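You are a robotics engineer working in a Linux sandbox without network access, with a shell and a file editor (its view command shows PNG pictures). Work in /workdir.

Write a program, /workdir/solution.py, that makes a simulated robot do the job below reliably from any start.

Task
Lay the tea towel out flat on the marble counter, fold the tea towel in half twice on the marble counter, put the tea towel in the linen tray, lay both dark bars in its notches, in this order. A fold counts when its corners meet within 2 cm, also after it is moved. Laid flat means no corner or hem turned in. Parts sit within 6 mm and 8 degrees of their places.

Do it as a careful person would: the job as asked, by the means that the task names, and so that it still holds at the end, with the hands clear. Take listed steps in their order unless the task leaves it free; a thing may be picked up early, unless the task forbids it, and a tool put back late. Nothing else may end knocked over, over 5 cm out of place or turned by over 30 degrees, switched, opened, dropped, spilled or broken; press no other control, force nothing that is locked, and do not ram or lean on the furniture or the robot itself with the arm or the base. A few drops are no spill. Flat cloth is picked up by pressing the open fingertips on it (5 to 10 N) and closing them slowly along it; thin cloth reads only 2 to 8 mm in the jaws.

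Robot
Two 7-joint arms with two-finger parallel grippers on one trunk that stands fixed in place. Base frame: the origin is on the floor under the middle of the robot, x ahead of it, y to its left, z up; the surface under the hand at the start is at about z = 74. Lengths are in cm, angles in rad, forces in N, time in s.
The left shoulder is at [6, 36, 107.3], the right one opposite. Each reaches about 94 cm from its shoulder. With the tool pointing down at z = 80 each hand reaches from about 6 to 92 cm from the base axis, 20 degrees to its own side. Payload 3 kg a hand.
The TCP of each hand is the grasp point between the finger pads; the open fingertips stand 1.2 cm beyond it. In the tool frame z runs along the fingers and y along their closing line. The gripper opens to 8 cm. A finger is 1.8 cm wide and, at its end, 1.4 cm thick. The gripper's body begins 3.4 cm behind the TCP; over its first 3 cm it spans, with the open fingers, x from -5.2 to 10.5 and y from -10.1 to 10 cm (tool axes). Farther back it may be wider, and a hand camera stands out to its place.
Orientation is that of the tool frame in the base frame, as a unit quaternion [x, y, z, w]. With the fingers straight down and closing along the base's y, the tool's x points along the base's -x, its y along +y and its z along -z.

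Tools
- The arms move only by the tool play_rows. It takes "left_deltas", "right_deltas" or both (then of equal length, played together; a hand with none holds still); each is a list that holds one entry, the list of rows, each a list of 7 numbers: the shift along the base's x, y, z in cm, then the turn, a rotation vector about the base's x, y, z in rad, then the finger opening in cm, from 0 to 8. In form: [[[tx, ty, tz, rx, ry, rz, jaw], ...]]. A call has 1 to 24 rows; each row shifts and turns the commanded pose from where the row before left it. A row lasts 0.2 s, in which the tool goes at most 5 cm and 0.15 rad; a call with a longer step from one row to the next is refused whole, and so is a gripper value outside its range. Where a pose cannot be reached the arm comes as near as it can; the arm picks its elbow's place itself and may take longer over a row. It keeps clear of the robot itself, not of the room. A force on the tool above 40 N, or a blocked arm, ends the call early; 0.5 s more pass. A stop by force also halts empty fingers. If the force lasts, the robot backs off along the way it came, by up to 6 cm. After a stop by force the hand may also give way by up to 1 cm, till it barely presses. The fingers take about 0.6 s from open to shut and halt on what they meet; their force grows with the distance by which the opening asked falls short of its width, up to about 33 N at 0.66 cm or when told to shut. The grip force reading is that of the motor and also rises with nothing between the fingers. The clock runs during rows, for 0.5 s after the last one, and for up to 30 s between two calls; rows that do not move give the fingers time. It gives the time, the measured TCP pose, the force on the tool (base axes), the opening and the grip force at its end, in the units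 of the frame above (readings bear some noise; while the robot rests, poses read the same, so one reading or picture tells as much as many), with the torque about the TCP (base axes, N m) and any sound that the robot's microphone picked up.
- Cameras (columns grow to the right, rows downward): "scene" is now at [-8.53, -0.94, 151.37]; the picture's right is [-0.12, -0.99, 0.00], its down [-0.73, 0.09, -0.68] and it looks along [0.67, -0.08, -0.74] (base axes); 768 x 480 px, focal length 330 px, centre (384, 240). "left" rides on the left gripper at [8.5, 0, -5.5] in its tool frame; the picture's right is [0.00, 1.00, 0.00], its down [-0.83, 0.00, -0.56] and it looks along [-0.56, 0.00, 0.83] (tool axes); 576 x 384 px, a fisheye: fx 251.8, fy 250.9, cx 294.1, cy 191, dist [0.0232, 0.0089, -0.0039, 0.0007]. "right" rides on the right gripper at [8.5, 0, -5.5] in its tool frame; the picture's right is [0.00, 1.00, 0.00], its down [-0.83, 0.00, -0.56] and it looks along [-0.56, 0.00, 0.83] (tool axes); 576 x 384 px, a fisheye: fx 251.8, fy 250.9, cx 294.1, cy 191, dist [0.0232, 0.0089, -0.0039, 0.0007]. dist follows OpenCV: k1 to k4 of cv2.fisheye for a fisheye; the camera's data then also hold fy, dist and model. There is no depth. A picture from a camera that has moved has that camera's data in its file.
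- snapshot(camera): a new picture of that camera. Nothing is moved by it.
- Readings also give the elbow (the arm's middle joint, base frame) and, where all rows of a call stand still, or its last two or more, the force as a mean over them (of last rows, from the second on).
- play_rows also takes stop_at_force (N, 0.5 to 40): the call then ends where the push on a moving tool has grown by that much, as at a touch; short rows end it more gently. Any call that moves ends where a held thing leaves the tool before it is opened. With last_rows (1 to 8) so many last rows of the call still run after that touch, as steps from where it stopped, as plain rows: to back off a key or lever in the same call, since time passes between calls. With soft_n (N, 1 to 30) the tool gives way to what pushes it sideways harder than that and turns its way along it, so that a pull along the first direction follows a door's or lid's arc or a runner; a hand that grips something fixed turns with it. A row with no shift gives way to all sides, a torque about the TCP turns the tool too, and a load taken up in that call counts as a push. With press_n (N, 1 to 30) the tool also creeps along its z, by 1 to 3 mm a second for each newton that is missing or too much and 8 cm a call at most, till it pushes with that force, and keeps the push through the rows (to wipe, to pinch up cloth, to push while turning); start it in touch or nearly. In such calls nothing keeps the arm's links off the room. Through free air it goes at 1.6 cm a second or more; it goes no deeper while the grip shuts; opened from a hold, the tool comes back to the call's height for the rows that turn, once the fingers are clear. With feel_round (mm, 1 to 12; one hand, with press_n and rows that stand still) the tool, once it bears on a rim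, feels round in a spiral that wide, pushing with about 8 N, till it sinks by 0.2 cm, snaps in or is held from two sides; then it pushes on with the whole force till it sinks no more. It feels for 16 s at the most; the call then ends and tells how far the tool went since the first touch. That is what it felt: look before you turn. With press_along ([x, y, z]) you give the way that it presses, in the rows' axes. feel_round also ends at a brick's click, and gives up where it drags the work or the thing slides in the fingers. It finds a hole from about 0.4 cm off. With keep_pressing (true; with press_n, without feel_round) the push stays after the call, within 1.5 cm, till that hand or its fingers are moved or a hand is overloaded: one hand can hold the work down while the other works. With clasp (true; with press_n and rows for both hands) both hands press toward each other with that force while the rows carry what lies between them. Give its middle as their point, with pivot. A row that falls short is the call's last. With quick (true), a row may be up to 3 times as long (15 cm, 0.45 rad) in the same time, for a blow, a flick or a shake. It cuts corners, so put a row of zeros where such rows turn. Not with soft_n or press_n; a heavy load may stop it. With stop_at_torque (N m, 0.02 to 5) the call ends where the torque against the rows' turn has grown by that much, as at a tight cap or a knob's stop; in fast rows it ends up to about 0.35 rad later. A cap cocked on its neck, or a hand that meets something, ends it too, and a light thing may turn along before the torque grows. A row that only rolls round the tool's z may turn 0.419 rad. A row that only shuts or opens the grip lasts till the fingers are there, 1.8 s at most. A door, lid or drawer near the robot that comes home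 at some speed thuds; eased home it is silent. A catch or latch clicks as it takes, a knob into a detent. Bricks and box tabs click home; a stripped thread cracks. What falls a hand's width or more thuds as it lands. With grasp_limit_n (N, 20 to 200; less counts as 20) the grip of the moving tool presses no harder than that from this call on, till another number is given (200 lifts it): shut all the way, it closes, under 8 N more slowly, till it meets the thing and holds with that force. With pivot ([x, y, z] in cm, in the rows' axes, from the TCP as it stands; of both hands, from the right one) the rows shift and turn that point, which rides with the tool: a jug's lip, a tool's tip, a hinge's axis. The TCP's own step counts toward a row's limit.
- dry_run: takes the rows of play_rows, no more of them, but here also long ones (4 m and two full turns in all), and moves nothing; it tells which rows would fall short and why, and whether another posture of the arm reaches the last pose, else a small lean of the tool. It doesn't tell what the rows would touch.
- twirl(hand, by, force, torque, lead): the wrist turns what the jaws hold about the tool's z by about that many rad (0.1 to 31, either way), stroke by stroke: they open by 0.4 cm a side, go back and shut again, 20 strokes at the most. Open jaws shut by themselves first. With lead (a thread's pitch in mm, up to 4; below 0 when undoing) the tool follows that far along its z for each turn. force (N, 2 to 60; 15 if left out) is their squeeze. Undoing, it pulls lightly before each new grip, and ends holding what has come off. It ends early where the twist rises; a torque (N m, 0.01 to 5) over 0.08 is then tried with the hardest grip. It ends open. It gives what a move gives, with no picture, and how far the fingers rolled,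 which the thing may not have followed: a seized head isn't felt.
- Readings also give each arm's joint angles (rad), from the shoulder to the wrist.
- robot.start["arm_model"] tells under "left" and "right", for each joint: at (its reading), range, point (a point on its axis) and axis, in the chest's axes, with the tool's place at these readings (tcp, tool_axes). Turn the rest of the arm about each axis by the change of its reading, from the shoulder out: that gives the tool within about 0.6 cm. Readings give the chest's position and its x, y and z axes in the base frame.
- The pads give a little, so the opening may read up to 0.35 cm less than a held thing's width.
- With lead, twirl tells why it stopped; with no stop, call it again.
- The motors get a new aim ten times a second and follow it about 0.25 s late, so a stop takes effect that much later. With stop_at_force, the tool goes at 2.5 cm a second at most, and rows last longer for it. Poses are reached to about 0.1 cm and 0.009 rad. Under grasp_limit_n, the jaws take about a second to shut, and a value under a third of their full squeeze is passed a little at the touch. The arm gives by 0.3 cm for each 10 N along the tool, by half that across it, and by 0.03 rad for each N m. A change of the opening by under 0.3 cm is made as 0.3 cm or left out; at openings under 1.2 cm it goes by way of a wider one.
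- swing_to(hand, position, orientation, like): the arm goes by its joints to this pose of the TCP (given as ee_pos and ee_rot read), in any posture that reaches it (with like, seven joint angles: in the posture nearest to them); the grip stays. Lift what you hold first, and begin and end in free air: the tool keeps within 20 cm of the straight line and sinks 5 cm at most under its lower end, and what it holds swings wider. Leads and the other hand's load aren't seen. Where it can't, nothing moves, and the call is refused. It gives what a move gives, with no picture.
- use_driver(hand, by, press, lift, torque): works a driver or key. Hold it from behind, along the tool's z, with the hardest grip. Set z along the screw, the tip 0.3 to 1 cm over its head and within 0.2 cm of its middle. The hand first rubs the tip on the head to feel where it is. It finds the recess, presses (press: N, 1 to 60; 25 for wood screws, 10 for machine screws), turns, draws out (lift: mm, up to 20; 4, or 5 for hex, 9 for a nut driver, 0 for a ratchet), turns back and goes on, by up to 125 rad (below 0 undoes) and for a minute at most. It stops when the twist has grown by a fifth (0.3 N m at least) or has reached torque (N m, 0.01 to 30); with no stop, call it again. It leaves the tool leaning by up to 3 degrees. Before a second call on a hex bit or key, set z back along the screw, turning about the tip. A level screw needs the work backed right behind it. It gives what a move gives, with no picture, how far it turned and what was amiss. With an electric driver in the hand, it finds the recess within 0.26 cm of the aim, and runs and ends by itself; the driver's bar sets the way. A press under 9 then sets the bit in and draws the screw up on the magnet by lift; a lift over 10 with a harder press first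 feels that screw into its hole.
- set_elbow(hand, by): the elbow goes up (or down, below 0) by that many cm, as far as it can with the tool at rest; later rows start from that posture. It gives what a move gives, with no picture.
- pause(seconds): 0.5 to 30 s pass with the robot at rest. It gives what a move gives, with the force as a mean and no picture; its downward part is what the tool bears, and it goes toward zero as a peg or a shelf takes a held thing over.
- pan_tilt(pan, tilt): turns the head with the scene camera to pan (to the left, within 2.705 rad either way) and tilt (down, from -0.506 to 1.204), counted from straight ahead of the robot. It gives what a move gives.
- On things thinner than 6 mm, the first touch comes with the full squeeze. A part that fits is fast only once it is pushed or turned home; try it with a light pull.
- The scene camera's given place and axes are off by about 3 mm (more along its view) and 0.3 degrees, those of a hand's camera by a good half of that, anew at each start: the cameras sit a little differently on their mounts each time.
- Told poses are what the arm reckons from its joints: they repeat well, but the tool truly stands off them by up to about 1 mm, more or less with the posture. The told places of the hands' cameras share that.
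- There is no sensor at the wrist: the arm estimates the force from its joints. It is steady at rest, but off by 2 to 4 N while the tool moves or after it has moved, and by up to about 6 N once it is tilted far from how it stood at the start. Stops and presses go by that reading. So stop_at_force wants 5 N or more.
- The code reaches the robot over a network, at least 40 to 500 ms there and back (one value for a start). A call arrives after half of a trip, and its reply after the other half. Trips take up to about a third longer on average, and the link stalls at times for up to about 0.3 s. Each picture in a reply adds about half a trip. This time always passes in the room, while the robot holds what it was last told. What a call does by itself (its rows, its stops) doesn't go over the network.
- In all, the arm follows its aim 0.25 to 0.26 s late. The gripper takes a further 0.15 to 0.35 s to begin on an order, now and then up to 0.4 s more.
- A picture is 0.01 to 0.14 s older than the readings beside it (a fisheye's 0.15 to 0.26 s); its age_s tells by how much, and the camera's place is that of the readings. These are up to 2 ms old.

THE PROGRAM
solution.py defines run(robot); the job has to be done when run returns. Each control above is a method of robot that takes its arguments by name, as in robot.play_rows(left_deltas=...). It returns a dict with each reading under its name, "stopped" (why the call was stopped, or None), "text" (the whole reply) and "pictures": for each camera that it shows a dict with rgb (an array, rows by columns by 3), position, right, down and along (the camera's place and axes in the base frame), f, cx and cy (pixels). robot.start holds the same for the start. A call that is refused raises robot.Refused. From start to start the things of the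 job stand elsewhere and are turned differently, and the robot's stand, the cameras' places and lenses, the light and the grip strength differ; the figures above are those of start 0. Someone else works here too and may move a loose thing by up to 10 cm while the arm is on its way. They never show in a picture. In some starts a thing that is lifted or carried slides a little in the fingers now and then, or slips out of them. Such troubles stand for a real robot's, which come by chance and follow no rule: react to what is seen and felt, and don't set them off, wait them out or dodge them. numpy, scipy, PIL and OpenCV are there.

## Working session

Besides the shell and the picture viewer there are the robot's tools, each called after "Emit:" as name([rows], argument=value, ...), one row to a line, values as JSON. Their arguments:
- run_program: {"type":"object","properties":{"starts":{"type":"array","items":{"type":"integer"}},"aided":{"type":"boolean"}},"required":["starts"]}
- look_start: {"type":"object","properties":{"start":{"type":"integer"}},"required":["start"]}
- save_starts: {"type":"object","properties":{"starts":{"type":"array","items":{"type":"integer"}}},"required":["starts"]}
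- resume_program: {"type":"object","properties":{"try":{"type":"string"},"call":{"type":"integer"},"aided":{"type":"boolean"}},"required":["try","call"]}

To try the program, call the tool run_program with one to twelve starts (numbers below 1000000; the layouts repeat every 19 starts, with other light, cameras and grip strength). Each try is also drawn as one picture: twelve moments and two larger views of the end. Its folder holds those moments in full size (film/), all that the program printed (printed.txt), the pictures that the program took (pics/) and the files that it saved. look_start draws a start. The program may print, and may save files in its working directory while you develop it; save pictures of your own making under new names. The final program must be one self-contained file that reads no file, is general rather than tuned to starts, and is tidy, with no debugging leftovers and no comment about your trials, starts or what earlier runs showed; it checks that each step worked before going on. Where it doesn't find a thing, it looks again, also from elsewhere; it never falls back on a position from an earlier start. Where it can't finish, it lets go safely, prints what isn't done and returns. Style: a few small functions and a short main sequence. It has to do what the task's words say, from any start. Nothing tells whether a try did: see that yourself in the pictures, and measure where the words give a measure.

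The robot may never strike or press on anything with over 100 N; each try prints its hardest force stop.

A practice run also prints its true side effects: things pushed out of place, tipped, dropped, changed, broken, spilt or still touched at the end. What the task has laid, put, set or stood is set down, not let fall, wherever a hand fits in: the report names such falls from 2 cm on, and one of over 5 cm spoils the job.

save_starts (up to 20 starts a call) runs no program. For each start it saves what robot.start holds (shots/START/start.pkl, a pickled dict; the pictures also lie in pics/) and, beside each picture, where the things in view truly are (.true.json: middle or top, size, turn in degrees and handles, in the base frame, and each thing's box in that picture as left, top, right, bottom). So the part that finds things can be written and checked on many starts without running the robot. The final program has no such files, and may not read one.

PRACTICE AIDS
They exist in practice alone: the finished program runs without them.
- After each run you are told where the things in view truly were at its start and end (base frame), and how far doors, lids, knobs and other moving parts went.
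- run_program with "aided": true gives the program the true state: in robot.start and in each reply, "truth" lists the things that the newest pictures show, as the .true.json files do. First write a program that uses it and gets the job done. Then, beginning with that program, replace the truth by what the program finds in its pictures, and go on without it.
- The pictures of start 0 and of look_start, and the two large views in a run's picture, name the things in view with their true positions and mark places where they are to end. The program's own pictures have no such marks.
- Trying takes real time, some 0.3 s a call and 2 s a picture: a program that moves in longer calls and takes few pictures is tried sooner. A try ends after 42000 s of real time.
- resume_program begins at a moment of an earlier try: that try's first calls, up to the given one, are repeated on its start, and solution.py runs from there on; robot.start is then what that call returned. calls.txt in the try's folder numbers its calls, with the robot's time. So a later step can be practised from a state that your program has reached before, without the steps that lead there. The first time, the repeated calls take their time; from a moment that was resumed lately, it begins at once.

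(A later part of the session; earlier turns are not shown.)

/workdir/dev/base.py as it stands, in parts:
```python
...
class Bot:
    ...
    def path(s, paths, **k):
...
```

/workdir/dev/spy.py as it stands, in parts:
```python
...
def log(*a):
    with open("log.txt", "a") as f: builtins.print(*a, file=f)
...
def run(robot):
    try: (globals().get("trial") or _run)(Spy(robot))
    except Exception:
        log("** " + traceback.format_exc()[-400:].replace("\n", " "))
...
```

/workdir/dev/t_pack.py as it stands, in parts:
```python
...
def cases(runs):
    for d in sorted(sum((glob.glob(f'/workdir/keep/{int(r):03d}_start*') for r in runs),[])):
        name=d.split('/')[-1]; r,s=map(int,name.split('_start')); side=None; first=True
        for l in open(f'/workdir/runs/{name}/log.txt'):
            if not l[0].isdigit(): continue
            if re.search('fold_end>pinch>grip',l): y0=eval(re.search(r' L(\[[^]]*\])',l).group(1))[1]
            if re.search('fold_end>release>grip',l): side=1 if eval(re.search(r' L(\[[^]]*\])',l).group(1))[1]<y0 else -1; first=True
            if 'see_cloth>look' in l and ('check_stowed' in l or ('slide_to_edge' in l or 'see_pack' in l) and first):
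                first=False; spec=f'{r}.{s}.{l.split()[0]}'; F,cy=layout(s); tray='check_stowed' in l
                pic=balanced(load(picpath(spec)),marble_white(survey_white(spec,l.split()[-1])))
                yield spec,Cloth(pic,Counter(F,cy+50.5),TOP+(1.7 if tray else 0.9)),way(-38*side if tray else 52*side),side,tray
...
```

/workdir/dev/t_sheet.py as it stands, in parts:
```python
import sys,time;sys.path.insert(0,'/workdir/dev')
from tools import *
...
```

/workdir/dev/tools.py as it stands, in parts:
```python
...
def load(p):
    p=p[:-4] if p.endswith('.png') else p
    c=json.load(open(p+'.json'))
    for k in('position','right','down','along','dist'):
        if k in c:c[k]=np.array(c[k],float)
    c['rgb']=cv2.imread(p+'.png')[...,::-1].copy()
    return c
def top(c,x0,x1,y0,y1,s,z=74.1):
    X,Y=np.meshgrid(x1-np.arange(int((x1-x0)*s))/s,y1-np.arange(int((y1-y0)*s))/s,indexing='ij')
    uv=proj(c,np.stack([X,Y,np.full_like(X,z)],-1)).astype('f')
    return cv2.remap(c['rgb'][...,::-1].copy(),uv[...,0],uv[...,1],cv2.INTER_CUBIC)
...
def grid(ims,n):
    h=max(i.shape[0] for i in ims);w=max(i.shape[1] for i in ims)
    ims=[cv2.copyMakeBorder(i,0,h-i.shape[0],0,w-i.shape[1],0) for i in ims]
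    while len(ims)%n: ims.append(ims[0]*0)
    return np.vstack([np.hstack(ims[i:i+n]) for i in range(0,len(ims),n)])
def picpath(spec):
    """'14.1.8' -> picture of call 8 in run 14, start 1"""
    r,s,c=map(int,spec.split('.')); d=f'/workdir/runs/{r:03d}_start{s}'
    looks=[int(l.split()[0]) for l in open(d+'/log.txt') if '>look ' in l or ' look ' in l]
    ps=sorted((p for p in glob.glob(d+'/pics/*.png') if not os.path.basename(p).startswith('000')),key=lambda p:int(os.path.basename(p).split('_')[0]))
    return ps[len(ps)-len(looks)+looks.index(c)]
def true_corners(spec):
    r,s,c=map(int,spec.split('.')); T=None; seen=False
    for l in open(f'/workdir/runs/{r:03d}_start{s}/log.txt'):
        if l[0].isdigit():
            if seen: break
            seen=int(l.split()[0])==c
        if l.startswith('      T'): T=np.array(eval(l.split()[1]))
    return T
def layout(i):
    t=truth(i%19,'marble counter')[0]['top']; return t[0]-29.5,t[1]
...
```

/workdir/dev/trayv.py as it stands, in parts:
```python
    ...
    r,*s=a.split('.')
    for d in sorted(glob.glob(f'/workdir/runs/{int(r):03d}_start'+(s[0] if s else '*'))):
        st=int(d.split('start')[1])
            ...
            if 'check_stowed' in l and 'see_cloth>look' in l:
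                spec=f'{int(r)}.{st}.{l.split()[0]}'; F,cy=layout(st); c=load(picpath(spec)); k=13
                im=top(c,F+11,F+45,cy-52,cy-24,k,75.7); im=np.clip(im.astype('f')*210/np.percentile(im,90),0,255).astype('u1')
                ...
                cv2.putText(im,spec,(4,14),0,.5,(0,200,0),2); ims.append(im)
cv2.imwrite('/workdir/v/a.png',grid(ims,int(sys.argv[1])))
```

```bash
cd /workdir; cat > dev/stripv.py <<'E'
import sys;sys.path.insert(0,'/workdir/dev')
from tools import *
import re
# stripv.py cols scale run[.start] regex : plan views of looks whose caller matches, with the true corners
ims=[]; k=float(sys.argv[2])
for a in sys.argv[4:]:
    r,*s=a.split('.')
    for d in sorted(glob.glob(f'/workdir/runs/{int(r):03d}_start'+(s[0] if s else '*'))):
        st=int(d.split('start')[1]); prev=''
        for l in open(d+'/log.txt'):
            if l[0].isdigit() and 'see_cloth>look' in l:
                hit=re.search(sys.argv[3],prev+'|'+l); prev=l.strip()
                if not hit: continue
                spec=f'{int(r)}.{st}.{l.split()[0]}'; F,cy=layout(st); c=load(picpath(spec)); lane=np.clip(cy+16.5,8,21)
                im=top(c,F+1,F+29,lane-26,lane+26,k,74.6); im=np.clip(im.astype('f')*210/np.percentile(im,90),0,255).astype('u1')
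                T=true_corners(spec)
                if T is not None:
                    for p in T: cv2.circle(im,(int((lane+26-p[1])*k),int((F+29-p[0])*k)),2,(255,0,0),-1)
                cv2.putText(im,spec,(4,14),0,.5,(0,200,0),2); ims.append(im)
cv2.imwrite('/workdir/v/a.png',grid(ims,int(sys.argv[1])))
E
python dev/stripv.py 4 8 'spread.*\|.*see_strip|see_strip.*\|.*slide_to' 47.39 47.41 47.42 47.45 47.48 47.51 47.52 47.53 47.56
```

```text
(no output)
```

View /workdir/v/a.png

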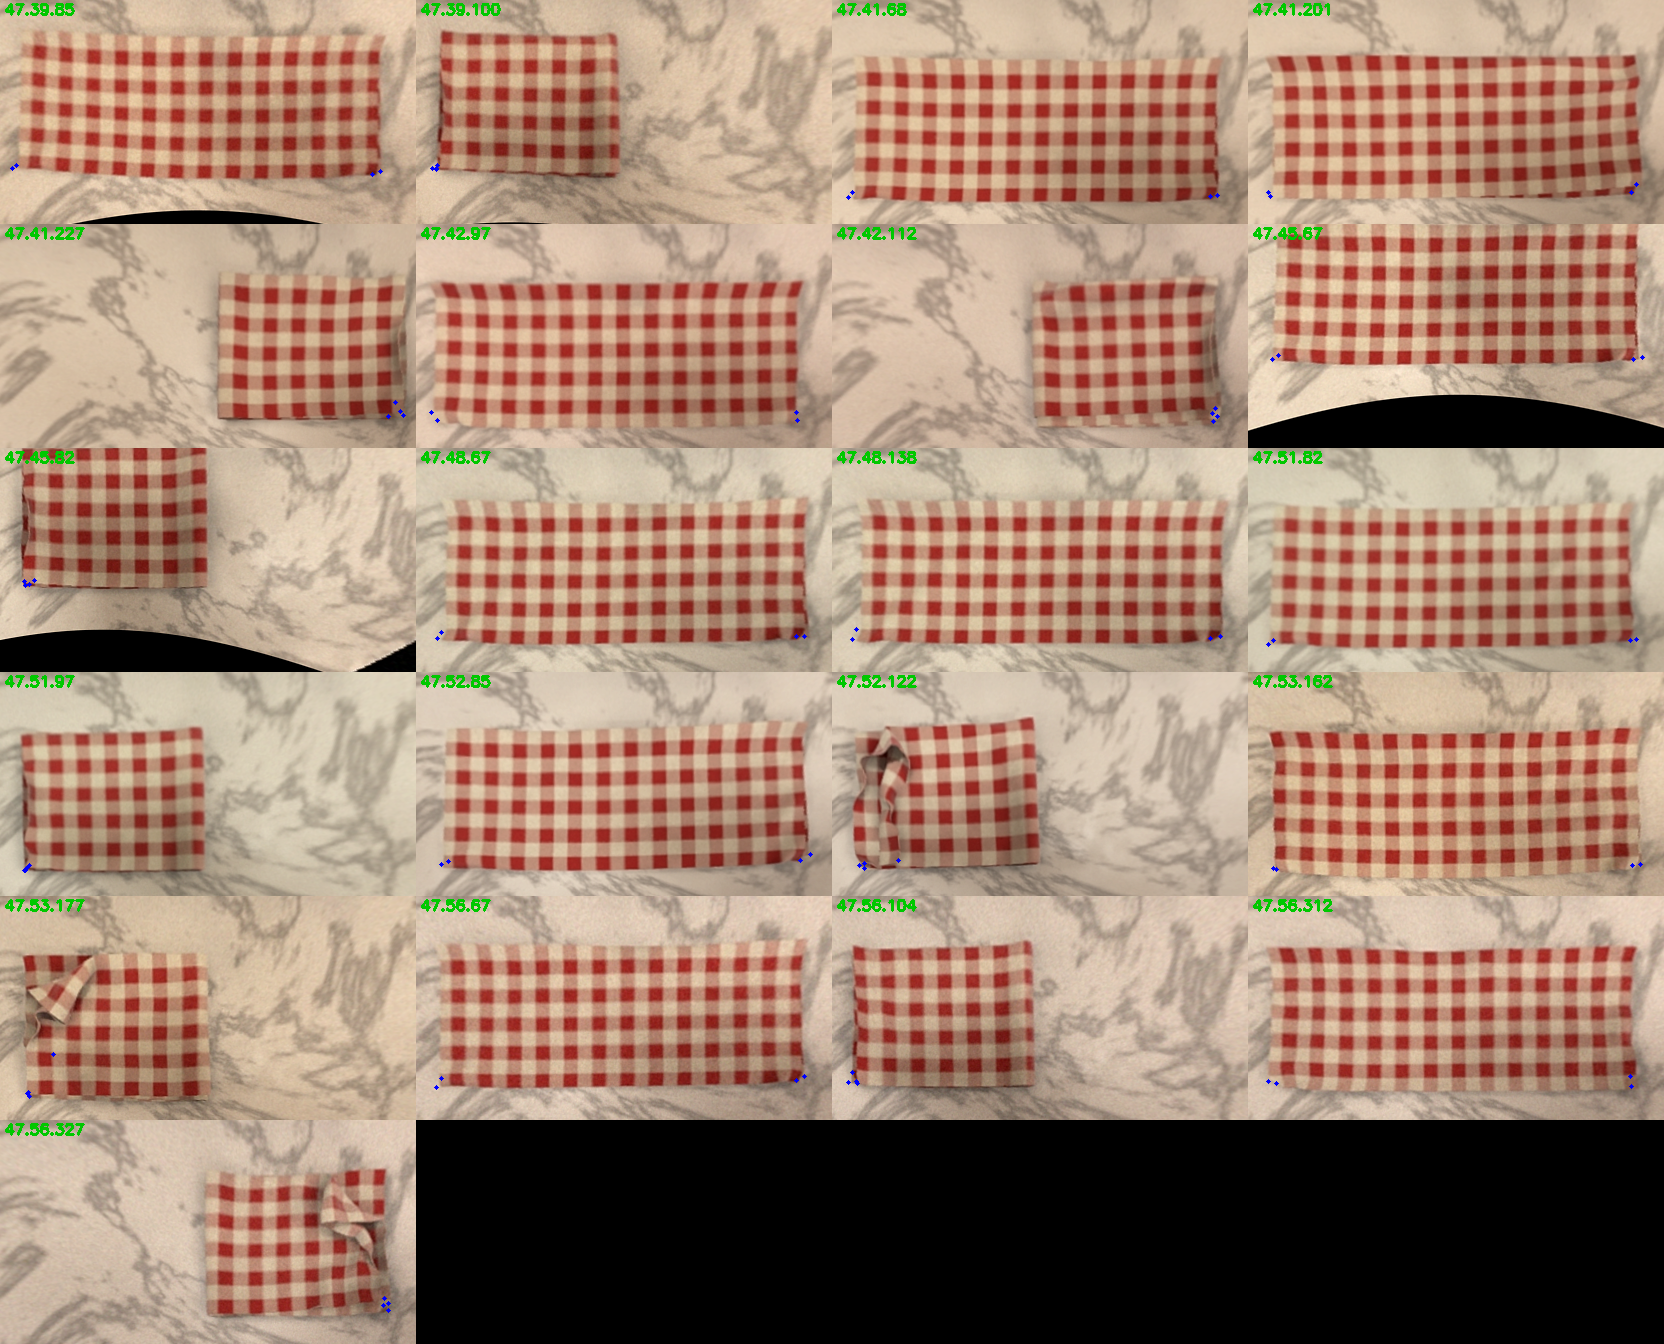

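```bash
cd /workdir && wc -l src/* && cat src/p0_head.py src/p3_move.py
```

```text
   55 src/p0_head.py
  284 src/p1_see.py
  143 src/p2_things.py
  176 src/p3_move.py
  306 src/p4_towel.py
  148 src/p5_fold.py
  112 src/p6_bars.py
 1224 total
"""Spread a tea towel, fold it twice, put it in the linen tray and lay two bars across it.

Lengths are in cm and angles in degrees, in the robot's base frame.
"""
from collections import namedtuple
from contextlib import suppress
from itertools import product, takewhile

import cv2
import numpy as np
from scipy import ndimage
from scipy.optimize import least_squares, minimize
from scipy.spatial.transform import Rotation

TOP = 74.0                      # height of the counter
TOUCH = 75.4                    # TCP height with the fingertips on cloth
LONG, SHORT = 45.0, 35.0        # the towel's sides
STRIPE = 1.765                  # width of its stripes
PUSH = 10                       # N with which the fingertips bear on cloth
CLEAR = 0.10                    # the worst misfit of a corner that lies open
INSET = 1.7                     # a corner is pinched this far along its hem
SPAN = 41.2                     # between the hands when they hold a long hem taut
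OVERHANG = 4.0                  # of the folded towel's corner, to take it by its faces
TRAY = (28.0, 22.8)             # outer size of the tray
RIM, END_WALL = 78.6, 77.3      # heights of its notched walls and of its end walls
NOTCH, NOTCH_FLOOR = 6.0, 77.3  # how far the notches lie from its middle, and their height
BAR = (24.4, 1.6)               # length and thickness of a bar
GRIP_HEIGHT = 1.5               # of the TCP over a held bar's underside
TRIES, ROUNDS = 8, 14           # fresh starts with the towel, and rounds of looking and acting in a step
PATIENCE = 3000                 # seconds after which the towel is given up
NEAREST = 38.0                  # the hands rise freely only this far from the trunk
HANDS = ("left", "right")
SHOULDER = {"left": np.array([6, 36, 107.3]), "right": np.array([6, -36, 107.3])}
MID_YAW = {"left": -65, "right": 35}    # the middle of each wrist's turning range
DOWN = Rotation.from_quat([0, 1, 0, 0])


class Trouble(Exception):
    """A step did not work out."""


def unit(v):
    return np.asarray(v, float) / np.linalg.norm(v)


def way(angle):
    return np.array([np.cos(np.radians(angle)), np.sin(np.radians(angle))])


def heading(v):
    return np.degrees(np.arctan2(v[1], v[0]))


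def left_of(v):
    return np.array([-v[1], v[0]])


# ---------------------------------------------------------------- moving

def pose(at, z, yaw, lean=0.0):
    """A hand's pose: it faces the heading yaw, and its fingers point to the right of straight down by lean."""
    return np.array([at[0], at[1], z, yaw, lean], float)


def raised(spot, z):
    return pose(spot, z, *spot[3:])


def wrist_turn(hand, yaw):
    """The heading as it lies within the hand's turning range."""
    return (yaw - MID_YAW[hand] + 180) % 360 - 180 + MID_YAW[hand]


Edge = namedtuple("Edge", "at along inward")


def over(hand, edge, z):
    """The pose over a point of an edge, with the jaws across it."""
    return pose(edge.at, z, wrist_turn(hand, heading(edge.along)))


def orientation(hand, spot):
    """The tool's orientation for a pose, tipped outward where the arm is too short for it and inward where cramped."""
    out, angles = spot[:3] - SHOULDER[hand], np.arange(-40, 80) * 0.015
    turn = Rotation.from_euler("xz", [-spot[4], spot[3]], degrees=True) * DOWN
    tips = Rotation.from_rotvec(np.outer(angles, unit([out[1], -out[0], 0]))) * turn
    fingers = tips.apply([0, 0, 1])
    wrist = out - 20.7 * fingers
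    along = (wrist * fingers).sum(1)
    stretch = np.hypot(along, np.linalg.norm(wrist - along[:, None] * fingers, axis=1) - 8.8)
    strain = np.abs(stretch - np.clip(stretch, np.clip(spot[2] - 58, 19, 27), 70))
    return tips[int(np.argmin(strain + 0.5 * np.abs(angles)))]


class Arms:
    """Both arms and the cameras."""

    def __init__(self, robot):
        self.robot, self.state = robot, dict(robot.start)
        self.jaw = {hand: self.opening(hand) * (self.opening(hand) > 2) for hand in HANDS}
        self.white = {}

    def at(self, hand):
        return np.array(self.state[hand + "_ee_pos"], float)

    def turn(self, hand):
        return Rotation.from_quat(self.state[hand + "_ee_rot"])

    def here(self, hand, z=None):
        """The upright pose nearest to the hand's, at height z if that is given."""
        q = (self.turn(hand) * DOWN.inv()).as_quat()
        yaw = wrist_turn(hand, np.degrees(2 * np.arctan2(q[2], q[3])))
        return pose(self.at(hand), z or self.at(hand)[2], yaw)

    def aloft(self, hand, z):
        """The upright pose over the hand, at height z or more."""
        x, y, height, yaw, _ = self.here(hand)
        return pose((max(x, NEAREST), y), max(z, height), yaw)

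    def opening(self, hand):
        return min(self.state[hand + "_opening"], 8.0)

    def holds(self, hand):
        return self.jaw[hand] == 0 and self.opening(hand) > 0.08

    def play(self, rows, **options):
        """Play rows for one or both hands and tell whether they were cut short."""
        deltas = {hand + "_deltas": [np.asarray(r, float).tolist()] for hand, r in rows.items()}
        try:
            self.state.update(self.robot.play_rows(**deltas, **options))
        except self.robot.Refused as refusal:
            raise Trouble(f"a move was refused: {refusal}") from refusal
        return bool(self.state["stopped"])

    def leg(self, hand, start, turn, end, count):
        """The rows that take a hand from a pose, held at the given turn, to another."""
        extra = (turn * orientation(hand, start).inv()).as_rotvec()
        turns = Rotation.concatenate([Rotation.from_rotvec(extra * (1 - s)) * orientation(hand, start + (end - start) * s)
                                      for s in np.linspace(0, 1, count + 1)])
        shift = np.tile((end - start)[:3] / count, (count, 1))
        return np.c_[shift, (turns[1:] * turns[:-1].inv()).as_rotvec(), np.full(count, self.jaw[hand])]

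    def rows(self, paths, step):
        """The rows that take the hands through their lists of poses together."""
        rows, starts = {hand: [] for hand in paths}, {hand: (self.here(hand), self.turn(hand)) for hand in paths}
        for ends in zip(*paths.values()):
            count, excess = 1, 2
            while excess > 1:
                legs = {hand: self.leg(hand, *starts[hand], end, count) for hand, end in zip(paths, ends)}
                excess = max(np.linalg.norm(leg[:, :6].reshape(-1, 2, 3) / [[step], [0.145]], axis=2).max()
                             for leg in legs.values())
                count = int(np.ceil(count * excess))
            for hand, end in zip(paths, ends):
                rows[hand] += list(legs[hand])
                starts[hand] = end, orientation(hand, end)
        return rows

    def move(self, step=4.8, **paths):
        """Move the hands through their lists of poses, by at most step in a row."""
        rows = self.rows(paths, step)
        for first in range(0, max(map(len, rows.values()), default=0), 24):
            if self.play({hand: r[first:first + 24] for hand, r in rows.items()}):
                raise Trouble(self.state["stopped"].split(";")[0])
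        for hand, path in paths.items():
            if np.linalg.norm(self.at(hand) - path[-1][:3]) > 1.5:
                raise Trouble(f"the {hand} hand did not get where it was sent")

    def feel(self, force, **paths):
        """Move slowly and tell whether a push of that force ended the move."""
        return self.play(self.rows(paths, 0.5), stop_at_force=force)

    def grip(self, width, *hands):
        self.jaw.update(dict.fromkeys(hands, width))
        self.play(dict.fromkeys(hands, [[0] * 6 + [width]]))

    def press(self, force, **steps):
        """Bear down on what lies under the fingertips, then go on through rows while pressing."""
        steps = {hand: [[0] * 6 + [self.jaw[hand]]] * 4 + rows for hand, rows in steps.items()}
        for first in range(0, max(map(len, steps.values())), 24):
            self.play({hand: rows[first:first + 24] for hand, rows in steps.items()}, press_n=force)

    def touch_down(self, **spots):
        """Bring the hands to just over their poses, or to whatever the fingertips meet first."""
        self.move(**{hand: [raised(spot, max(self.at(hand)[2] - 4, 80.5)), raised(spot, 80.5)] for hand, spot in spots.items()})
        self.feel(10, **{hand: [raised(spot, spot[2] + 0.8)] for hand, spot in spots.items()})

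    def pinch(self, width, **edges):
        """Press the open fingertips on the cloth and close them along it, from wider apart if they catch nothing.

        One finger sweeps an edge inward against the other. Where an edge has no inward, both close alike.
        """
        for extra in (0, 0.9, 1.8):
            self.jaw.update(dict.fromkeys(edges, width + extra))
            widths, step = np.linspace(width + extra, 1.4, round((width + extra - 1.4) / 0.6) + 1, retstep=True)
            self.touch_down(**{hand: over(hand, edge._replace(at=edge.at + (widths[0] / 2 - 2) * edge.inward), TOUCH)
                               for hand, edge in edges.items()})
            self.press(PUSH, **{hand: [[*edge.inward * -step / 2, 0, 0, 0, 0, w] for w in widths[1:]]
                                for hand, edge in edges.items()})
            self.grip(0, *edges)
            edges = {hand: edge for hand, edge in edges.items() if not self.holds(hand)}
            if not edges:
                return
        raise Trouble("the pinch caught no cloth")

    def rise(self, *hands, z=88):
        self.move(**{hand: [self.here(hand, max(81.5, self.at(hand)[2])), self.aloft(hand, z)] for hand in hands})

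    def release(self, width, *hands):
        self.grip(width, *hands)
        self.rise(*hands)

    def stroke(self, force, width, **strokes):
        """Press the fingertips on something at one pose and slide it to another."""
        self.jaw.update(dict.fromkeys(strokes, width))
        self.move(**{hand: [raised(start, 88)] for hand, (start, _) in strokes.items()})
        self.touch_down(**{hand: start for hand, (start, _) in strokes.items()})
        self.press(force, **self.rows({hand: [raised(end, self.at(hand)[2])] for hand, (_, end) in strokes.items()}, 0.6))
        self.rise(*strokes)

    def attempts(self, count):
        """Count attempts for as long as there is time for them."""
        return takewhile(lambda _: self.state["t"] < PATIENCE, range(count))

    def rest(self, seconds):
        self.state.update(self.robot.pause(seconds=seconds))

    def look(self, camera):
        pic = self.robot.snapshot(camera=camera)["pictures"][camera]
        if camera not in self.white:
            self.white[camera] = marble_white(pic["rgb"])
        return balanced(pic, self.white[camera])
```

```bash
cd /workdir && cat src/p5_fold.py src/p6_bars.py; cat dev/f4.py
```

```text
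# ---------------------------------------------------------------- folding

def fold_once(arms, site, sheet):
    """Lift the towel by the middles of its short hems and lay it down doubled, with the open edge to the robot."""
    edges = {}
    for hand, side in zip(HANDS, (1, -1)):
        at, behind = sheet.at([side * (LONG / 2 - 2.5)] * 2, [0, 4])
        edges[hand] = Edge(at, -side * left_of(unit(behind - at)), np.zeros(2))
    arms.jaw.update(left=4.8, right=4.8)
    arms.move(**{hand: [over(hand, edge, 92)] for hand, edge in edges.items()})
    arms.pinch(4.8, **edges)
    left, right = arms.at("left"), arms.at("right")
    span, x = np.linalg.norm(left - right), max(site.front - 2, NEAREST - 2)
    arms.move(step=3, **abreast(site.lane, span, ((left[0] + right[0]) / 2, 94), (x, 94)))
    arms.rest(1)
    arms.move(step=2.5, **abreast(site.lane, span, (x + 5, 90.5), (x + 12, 87), (x + 17, 81), (x + 19.5, 77.2), (x + 23, 77)))
    arms.release(6, *HANDS)


def slant(sheet):
    """Whether the far hem lies to the left (1) or to the right (-1) of the near one."""
    near_left, near_right, far_right, far_left = sheet_corners(sheet)
    return 1 if np.linalg.norm(near_right - far_left) > np.linalg.norm(near_left - far_right) else -1


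def see_strip(arms, site):
    arms.move(right=[parked(site, "right")])
    cloth = view(arms, site, "left", (max(site.front - 2, NEAREST - 2) + 16, site.lane), 103, TOP + 0.4)
    return check_size(in_order(outline(cloth), way(0)), LONG + 0.3, SHORT / 2, (1.6, 0.8))


def fold_end(arms, strip, side):
    """Fold the strip's left (1) or right (-1) end on to the other and pat it down, if the pinch catches both layers."""
    across = left_of(unit(strip[1] - strip[0]))
    start, end = [near + 8.5 * unit(far - near) for near, far in (strip[[0, 3]], strip[[1, 2]])][::side]
    along = unit(end - start)
    at = lambda point, onward, z: pose(point + onward * along, z, heading(across))
    arms.pinch(5.3, left=Edge(start, across, along))
    depth = (arms.at("left")[:2] - start) @ along
    arms.move(step=2.5, left=[at(start, depth + 3, 80)])
    if not 0.34 < arms.opening("left") < 0.8:
        arms.move(step=2, left=[at(start, depth, 76.6)])
        arms.release(7, "left")
        return False
    arms.move(step=2.5, left=[at(start, depth + 9, 87), at(start, depth + 20, 91), at(end, -depth - 11, 87),
                              at(end, -depth - 4, 81), at(end, -0.35 - depth, 76.6)])
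    arms.release(7, "left")
    corners = at(end - 6.5 * across, -2, TOUCH)
    arms.stroke(6, 0, left=(corners, corners))
    return True


def fold_again(arms, site, side):
    """Fold the strip, from the given side if its layers can be caught there, and tell from which side it was."""
    for side in (side, -side, side):
        if fold_end(arms, see_strip(arms, site), side):
            return side
    raise Trouble("the pinch catches one layer only")


# ---------------------------------------------------------------- into the tray

def see_tray(arms, site, looks=0):
    """The tray's pose and the picture that shows it, from other places after many looks."""
    arms.jaw["right"] = 8
    for x, y in np.roll([(11, -86), (11, -78), (11, -94), (20, -86)], -max(looks - 4, 0), 0):
        arms.move(right=[pose((site.front + x, site.left + y), 106, 0)])
        pic = arms.look("right")
        for tray in find_boxes(pic, site, TRAY_BOX):
            return tray, pic
    raise Trouble("the tray does not show")


def slide_to_edge(arms, site, side):
    """Slide the folded towel till its four corners stand out over the counter's front edge; give their y."""
    goal, inward = np.array([site.front - OVERHANG, site.lane - 9]), way(52 * side)
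    at = (max(site.front - 2, NEAREST - 2) + 14, site.lane - 13 * side)
    for _ in range(4):
        corner, _, opposite, _ = pack_outline(view(arms, site, "left", at, 99, TOP + 0.9), inward, side, site.front + 1)
        inward = unit(opposite - corner)
        if abs(corner[0] - goal[0]) < 0.5 and abs(heading(inward)) < 8:
            return corner[1]
        turn = heading(inward) / 2
        arms.stroke(8, 8, left=(pose(corner + 12 * inward, TOUCH, turn), pose(goal + 12 * way(0), TOUCH, -turn)))
        at, inward = goal + (14, 0), way(0)
    raise Trouble("the towel does not slide to the edge")


def take_corners(arms, site, y):
    """Scoop the overhanging corners up with the lower finger, grip them by their faces and lift the towel."""
    lean = np.clip(65 - 2.3 * (41 - site.front), 40, 65)
    fingers, upward = way(lean - 90), way(lean)
    scoop = np.array([(-4.5, -4.4, 8), (-1.2, -4.4, 8), (-1.3, -3.4, 7), (-1.6, -2.3, 6), (-1.9, -1.3, 5), (-1.9, -0.5, 4),
                      (-1.2, -0.3, 3.4), (-0.6, -0.2, 2.8), (-0.6, 0, 2), (-0.6, 0.1, 1.4)])
    tips, widths = scoop[:, :2], scoop[:, 2]
    tips[:-3, 1] = np.maximum(tips[:-3, 1], 2.1 - widths[:-3] * upward[1])
    path = tips + (site.front, TOP) - 1.2 * fingers + widths[:, None] / 2 * upward
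    spot = lambda x, z, tilt=lean: pose((x, y), z, 90, tilt)
    arms.jaw["right"] = 8
    arms.move(left=[parked(site, "left")] * 2, right=[spot(site.front + 8, 94, 0), spot(path[0, 0], 82)])
    arms.move(step=2, right=[spot(*path[0]), spot(*path[1])])
    arms.play({"right": [[dx, 0, dz, 0, 0, 0, w] for (dx, dz), w in zip(np.diff(path[1:], axis=0), widths[2:])]})
    arms.grip(0, "right")
    if arms.opening("right") < 0.34:
        arms.grip(4, "right")
        arms.move(step=2, right=[spot(*path[-1] - 5 * fingers)])
        raise Trouble("the grip missed the corners")
    arms.move(step=2.5, right=[spot(site.front, 81, lean - 10), spot(site.front + 5, 93, 20), spot(site.front + 14, 104, 0)])


def lay_in_tray(arms, tray, side):
    """Lay the towel down along its diagonal, so that the held corners end in a near corner of the tray."""
    toward = tray.angle - 38 * side
    at = lambda distance, z, lean=0: pose(tray.at + (distance - 14.5) * way(toward), z, toward + 90, lean)
    arms.move(step=3, right=[at(30, 105.5)])
    arms.rest(1)
    arms.move(step=2, right=[at(29, 102), at(26, 99.5), at(17, 93), at(10, 85), at(6.5, 82, 15)])
    arms.feel(10, right=[at(3.8, 79.4, 20)])
    arms.release(4, "right")


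def check_stowed(arms, site, side):
    """Make sure that the towel lies neatly folded in the tray."""
    tray, _ = see_tray(arms, site)
    cloth = view(arms, site, "right", tray.at - (2, 0), 100, TOP + 1.7)
    quad = pack_outline(cloth, way(tray.angle - 38 * side), side)
    if np.linalg.norm(quad.mean(0) - tray.at) > 3.5 or fit_pack(cloth, quad).flaw > 0.35:
        raise Trouble("the towel does not lie neatly in the tray")


def stow_towel(arms, site):
    """Spread the towel, fold it twice and put it in the tray, starting over where a step goes wrong."""
    for _ in arms.attempts(TRIES):
        try:
            sheet = spread(arms, site)
            fold_once(arms, site, sheet)
            side = fold_again(arms, site, slant(sheet))
            y = slide_to_edge(arms, site, side)
            tray, _ = see_tray(arms, site)
            take_corners(arms, site, y)
            lay_in_tray(arms, tray, side)
            return check_stowed(arms, site, side)
        except Trouble as trouble:
            print("Starting over with the towel:", trouble)
            put_down(arms, site)
    raise Trouble("the towel is not folded and in the tray, and no bar is laid")


# ---------------------------------------------------------------- the bars

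def over_bar(bar, z):
    return pose(bar.at, z, bar.angle)


def take_bar(arms, bar, bottom):
    """Look at a bar again from close by, grip it by its middle and lift it; give where it lay."""
    arms.jaw["right"] = 3.1
    if bottom == TOP:
        arms.move(right=[pose(bar.at + 4 * way(bar.angle - 90), 88, bar.angle - 90)])
        bar = fit_box(arms.look("right"), bar_box(bottom), bar)
        if not bar:
            raise Trouble("the bar is no longer where it was")
    spot = over_bar(bar, bottom + GRIP_HEIGHT)
    arms.move(right=[raised(spot, 86), raised(spot, max(79.5, spot[2] + 3))])
    if arms.feel(10, right=[spot]) and arms.at("right")[2] > spot[2] + 0.6:
        raise Trouble("something is in the fingers' way")
    arms.grip(0, "right")
    if abs(arms.opening("right") - BAR[1]) > 0.4:
        raise Trouble("the grip missed the bar")
    arms.move(step=2.5, right=[raised(spot, spot[2] + 6)])
    return bar


def seat_bar(arms, line):
    """Lower the held bar into a pair of notches, feeling for them where it comes down on the rim."""
    seated, clear = NOTCH_FLOOR + GRIP_HEIGHT, RIM + GRIP_HEIGHT + 1.2
    wiggle = [[*way(line.angle + 90) * 0.15 * x, 0, 0, 0, 0.02 * turn, 0]
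              for x, turn in ((1, 0), (-2, 0), (1, 0), (0, 1), (0, -1), (0, -1), (0, 1))]
    for miss in (0, 0.35, -0.35, 0.7, -0.7, 0):
        spot = over_bar(line._replace(at=line.at + miss * way(line.angle - 90)), clear)
        height = max(clear, arms.at("right")[2])
        arms.move(step=3, right=[arms.here("right", height), raised(spot, height), spot])
        if not arms.feel(6, right=[raised(spot, seated - 0.8)]):
            break
        if arms.at("right")[2] > seated + 0.35:
            arms.press(5, right=wiggle)
        if arms.at("right")[2] < seated + 0.35:
            return
    raise Trouble("the bar does not find the notches")


def move_bar(arms, bar, bottom, line):
    """Bring a bar into a pair of notches, or else set it back down."""
    try:
        bar = take_bar(arms, bar, bottom)
        seat_bar(arms, line)
    except Trouble as trouble:
        print("Laying a bar again:", trouble)
        if arms.holds("right"):
            with suppress(Trouble):
                arms.move(step=3, right=[arms.here("right", 82), over_bar(bar, 82)])
                arms.feel(6, right=[over_bar(bar, bottom + GRIP_HEIGHT - 0.5)])
    arms.release(3.1, "right")


def fetch_bar(arms, site, pic, tray, line):
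    """Bring a bar that lies in no notch toward the given ones: one that fell into the tray, or the nearest loose one."""
    filled = [notches for notches in notch_lines(tray) if bar_lies_in(pic, notches)]
    for bar in find_boxes(pic, site, bar_box(NOTCH_FLOOR)):
        if outside(bar.at, tray, TRAY) < 0 and all(np.linalg.norm(bar.at - notches.at) > 3 for notches in filled):
            return move_bar(arms, bar, NOTCH_FLOOR - 0.3, line)
    loose = [bar for bar in find_boxes(pic, site, bar_box(TOP)) if outside(bar.at, tray, TRAY) > 0
             and all(abs((bar.at - notches.at) @ way(tray.angle)) > 5 for notches in filled)]
    if not loose:
        raise Trouble("a bar does not show")
    bar, *others = sorted(loose, key=lambda bar: bar.at[0])
    if outside(bar.at, tray, TRAY) < 3.9 or any(outside(bar.at, other, BAR) < 3 for other in others):
        return arms.stroke(5, 0, right=[pose(bar.at + (0, y), TOUCH + BAR[1], bar.angle) for y in (0, 19)])
    return move_bar(arms, bar, TOP, line)


def sits_well(arms, line):
    """Look at a bar in its notches from close by, and shift it if it is off their middle."""
    arms.move(right=[pose(line.at + 3 * way(line.angle - 90), 90, line.angle - 90)])
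    shift = bar_shift(arms.look("right"), line)
    if abs(shift) > 1.3:
        shift *= 0.65  # one end has sunk into the tray, which makes the shift look larger
    if abs(shift) > 0.45:
        move_bar(arms, line._replace(at=line.at + shift * way(line.angle)), NOTCH_FLOOR, line)
    return abs(shift) <= 0.45


def lay_bars(arms, site):
    """Lay a bar in each pair of notches, looking after each one."""
    for done in range(ROUNDS):
        tray, pic = see_tray(arms, site, done)
        empty = [line for line in notch_lines(tray) if not bar_lies_in(pic, line)]
        try:
            if empty:
                fetch_bar(arms, site, pic, tray, empty[0])
            elif all(sits_well(arms, line) for line in notch_lines(tray)):
                return
        except Trouble as trouble:
            print("Looking at the bars again:", trouble)
    raise Trouble("the bars are not both in their notches")


def run(robot):
    arms = Arms(robot)
    try:
        site = survey(arms)
        stow_towel(arms, site)
        lay_bars(arms, site)
        print("The towel lies folded in the tray, under both bars.")
    except Trouble as trouble:
        print("Not done:", trouble)
        with suppress(Trouble):
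            arms.release(4, *HANDS)


TRIES, ROUNDS = 2, 7
_abreast = abreast
def abreast(y, span, *points):
    if START % 2 and len(points) == 5 and points[-1][1] == 77:
        a, b, c, d, e = points
        points = a, (*b, -10), (*c, -25), (d[0], 77.9, -25), (e[0], 77.8, -25)
    return _abreast(y, span, *points)
_rest = Arms.rest
def rest(arms, seconds):
    _rest(arms, seconds)
    if sys._getframe(1).f_code.co_name == "lay_in_tray": arms.look("scene")
Arms.rest = rest
def trial(robot):
    arms = Arms(robot)
    site = survey(arms)
    try: stow_towel(arms, site)
    except Trouble as trouble: print("Not done:", trouble)
```

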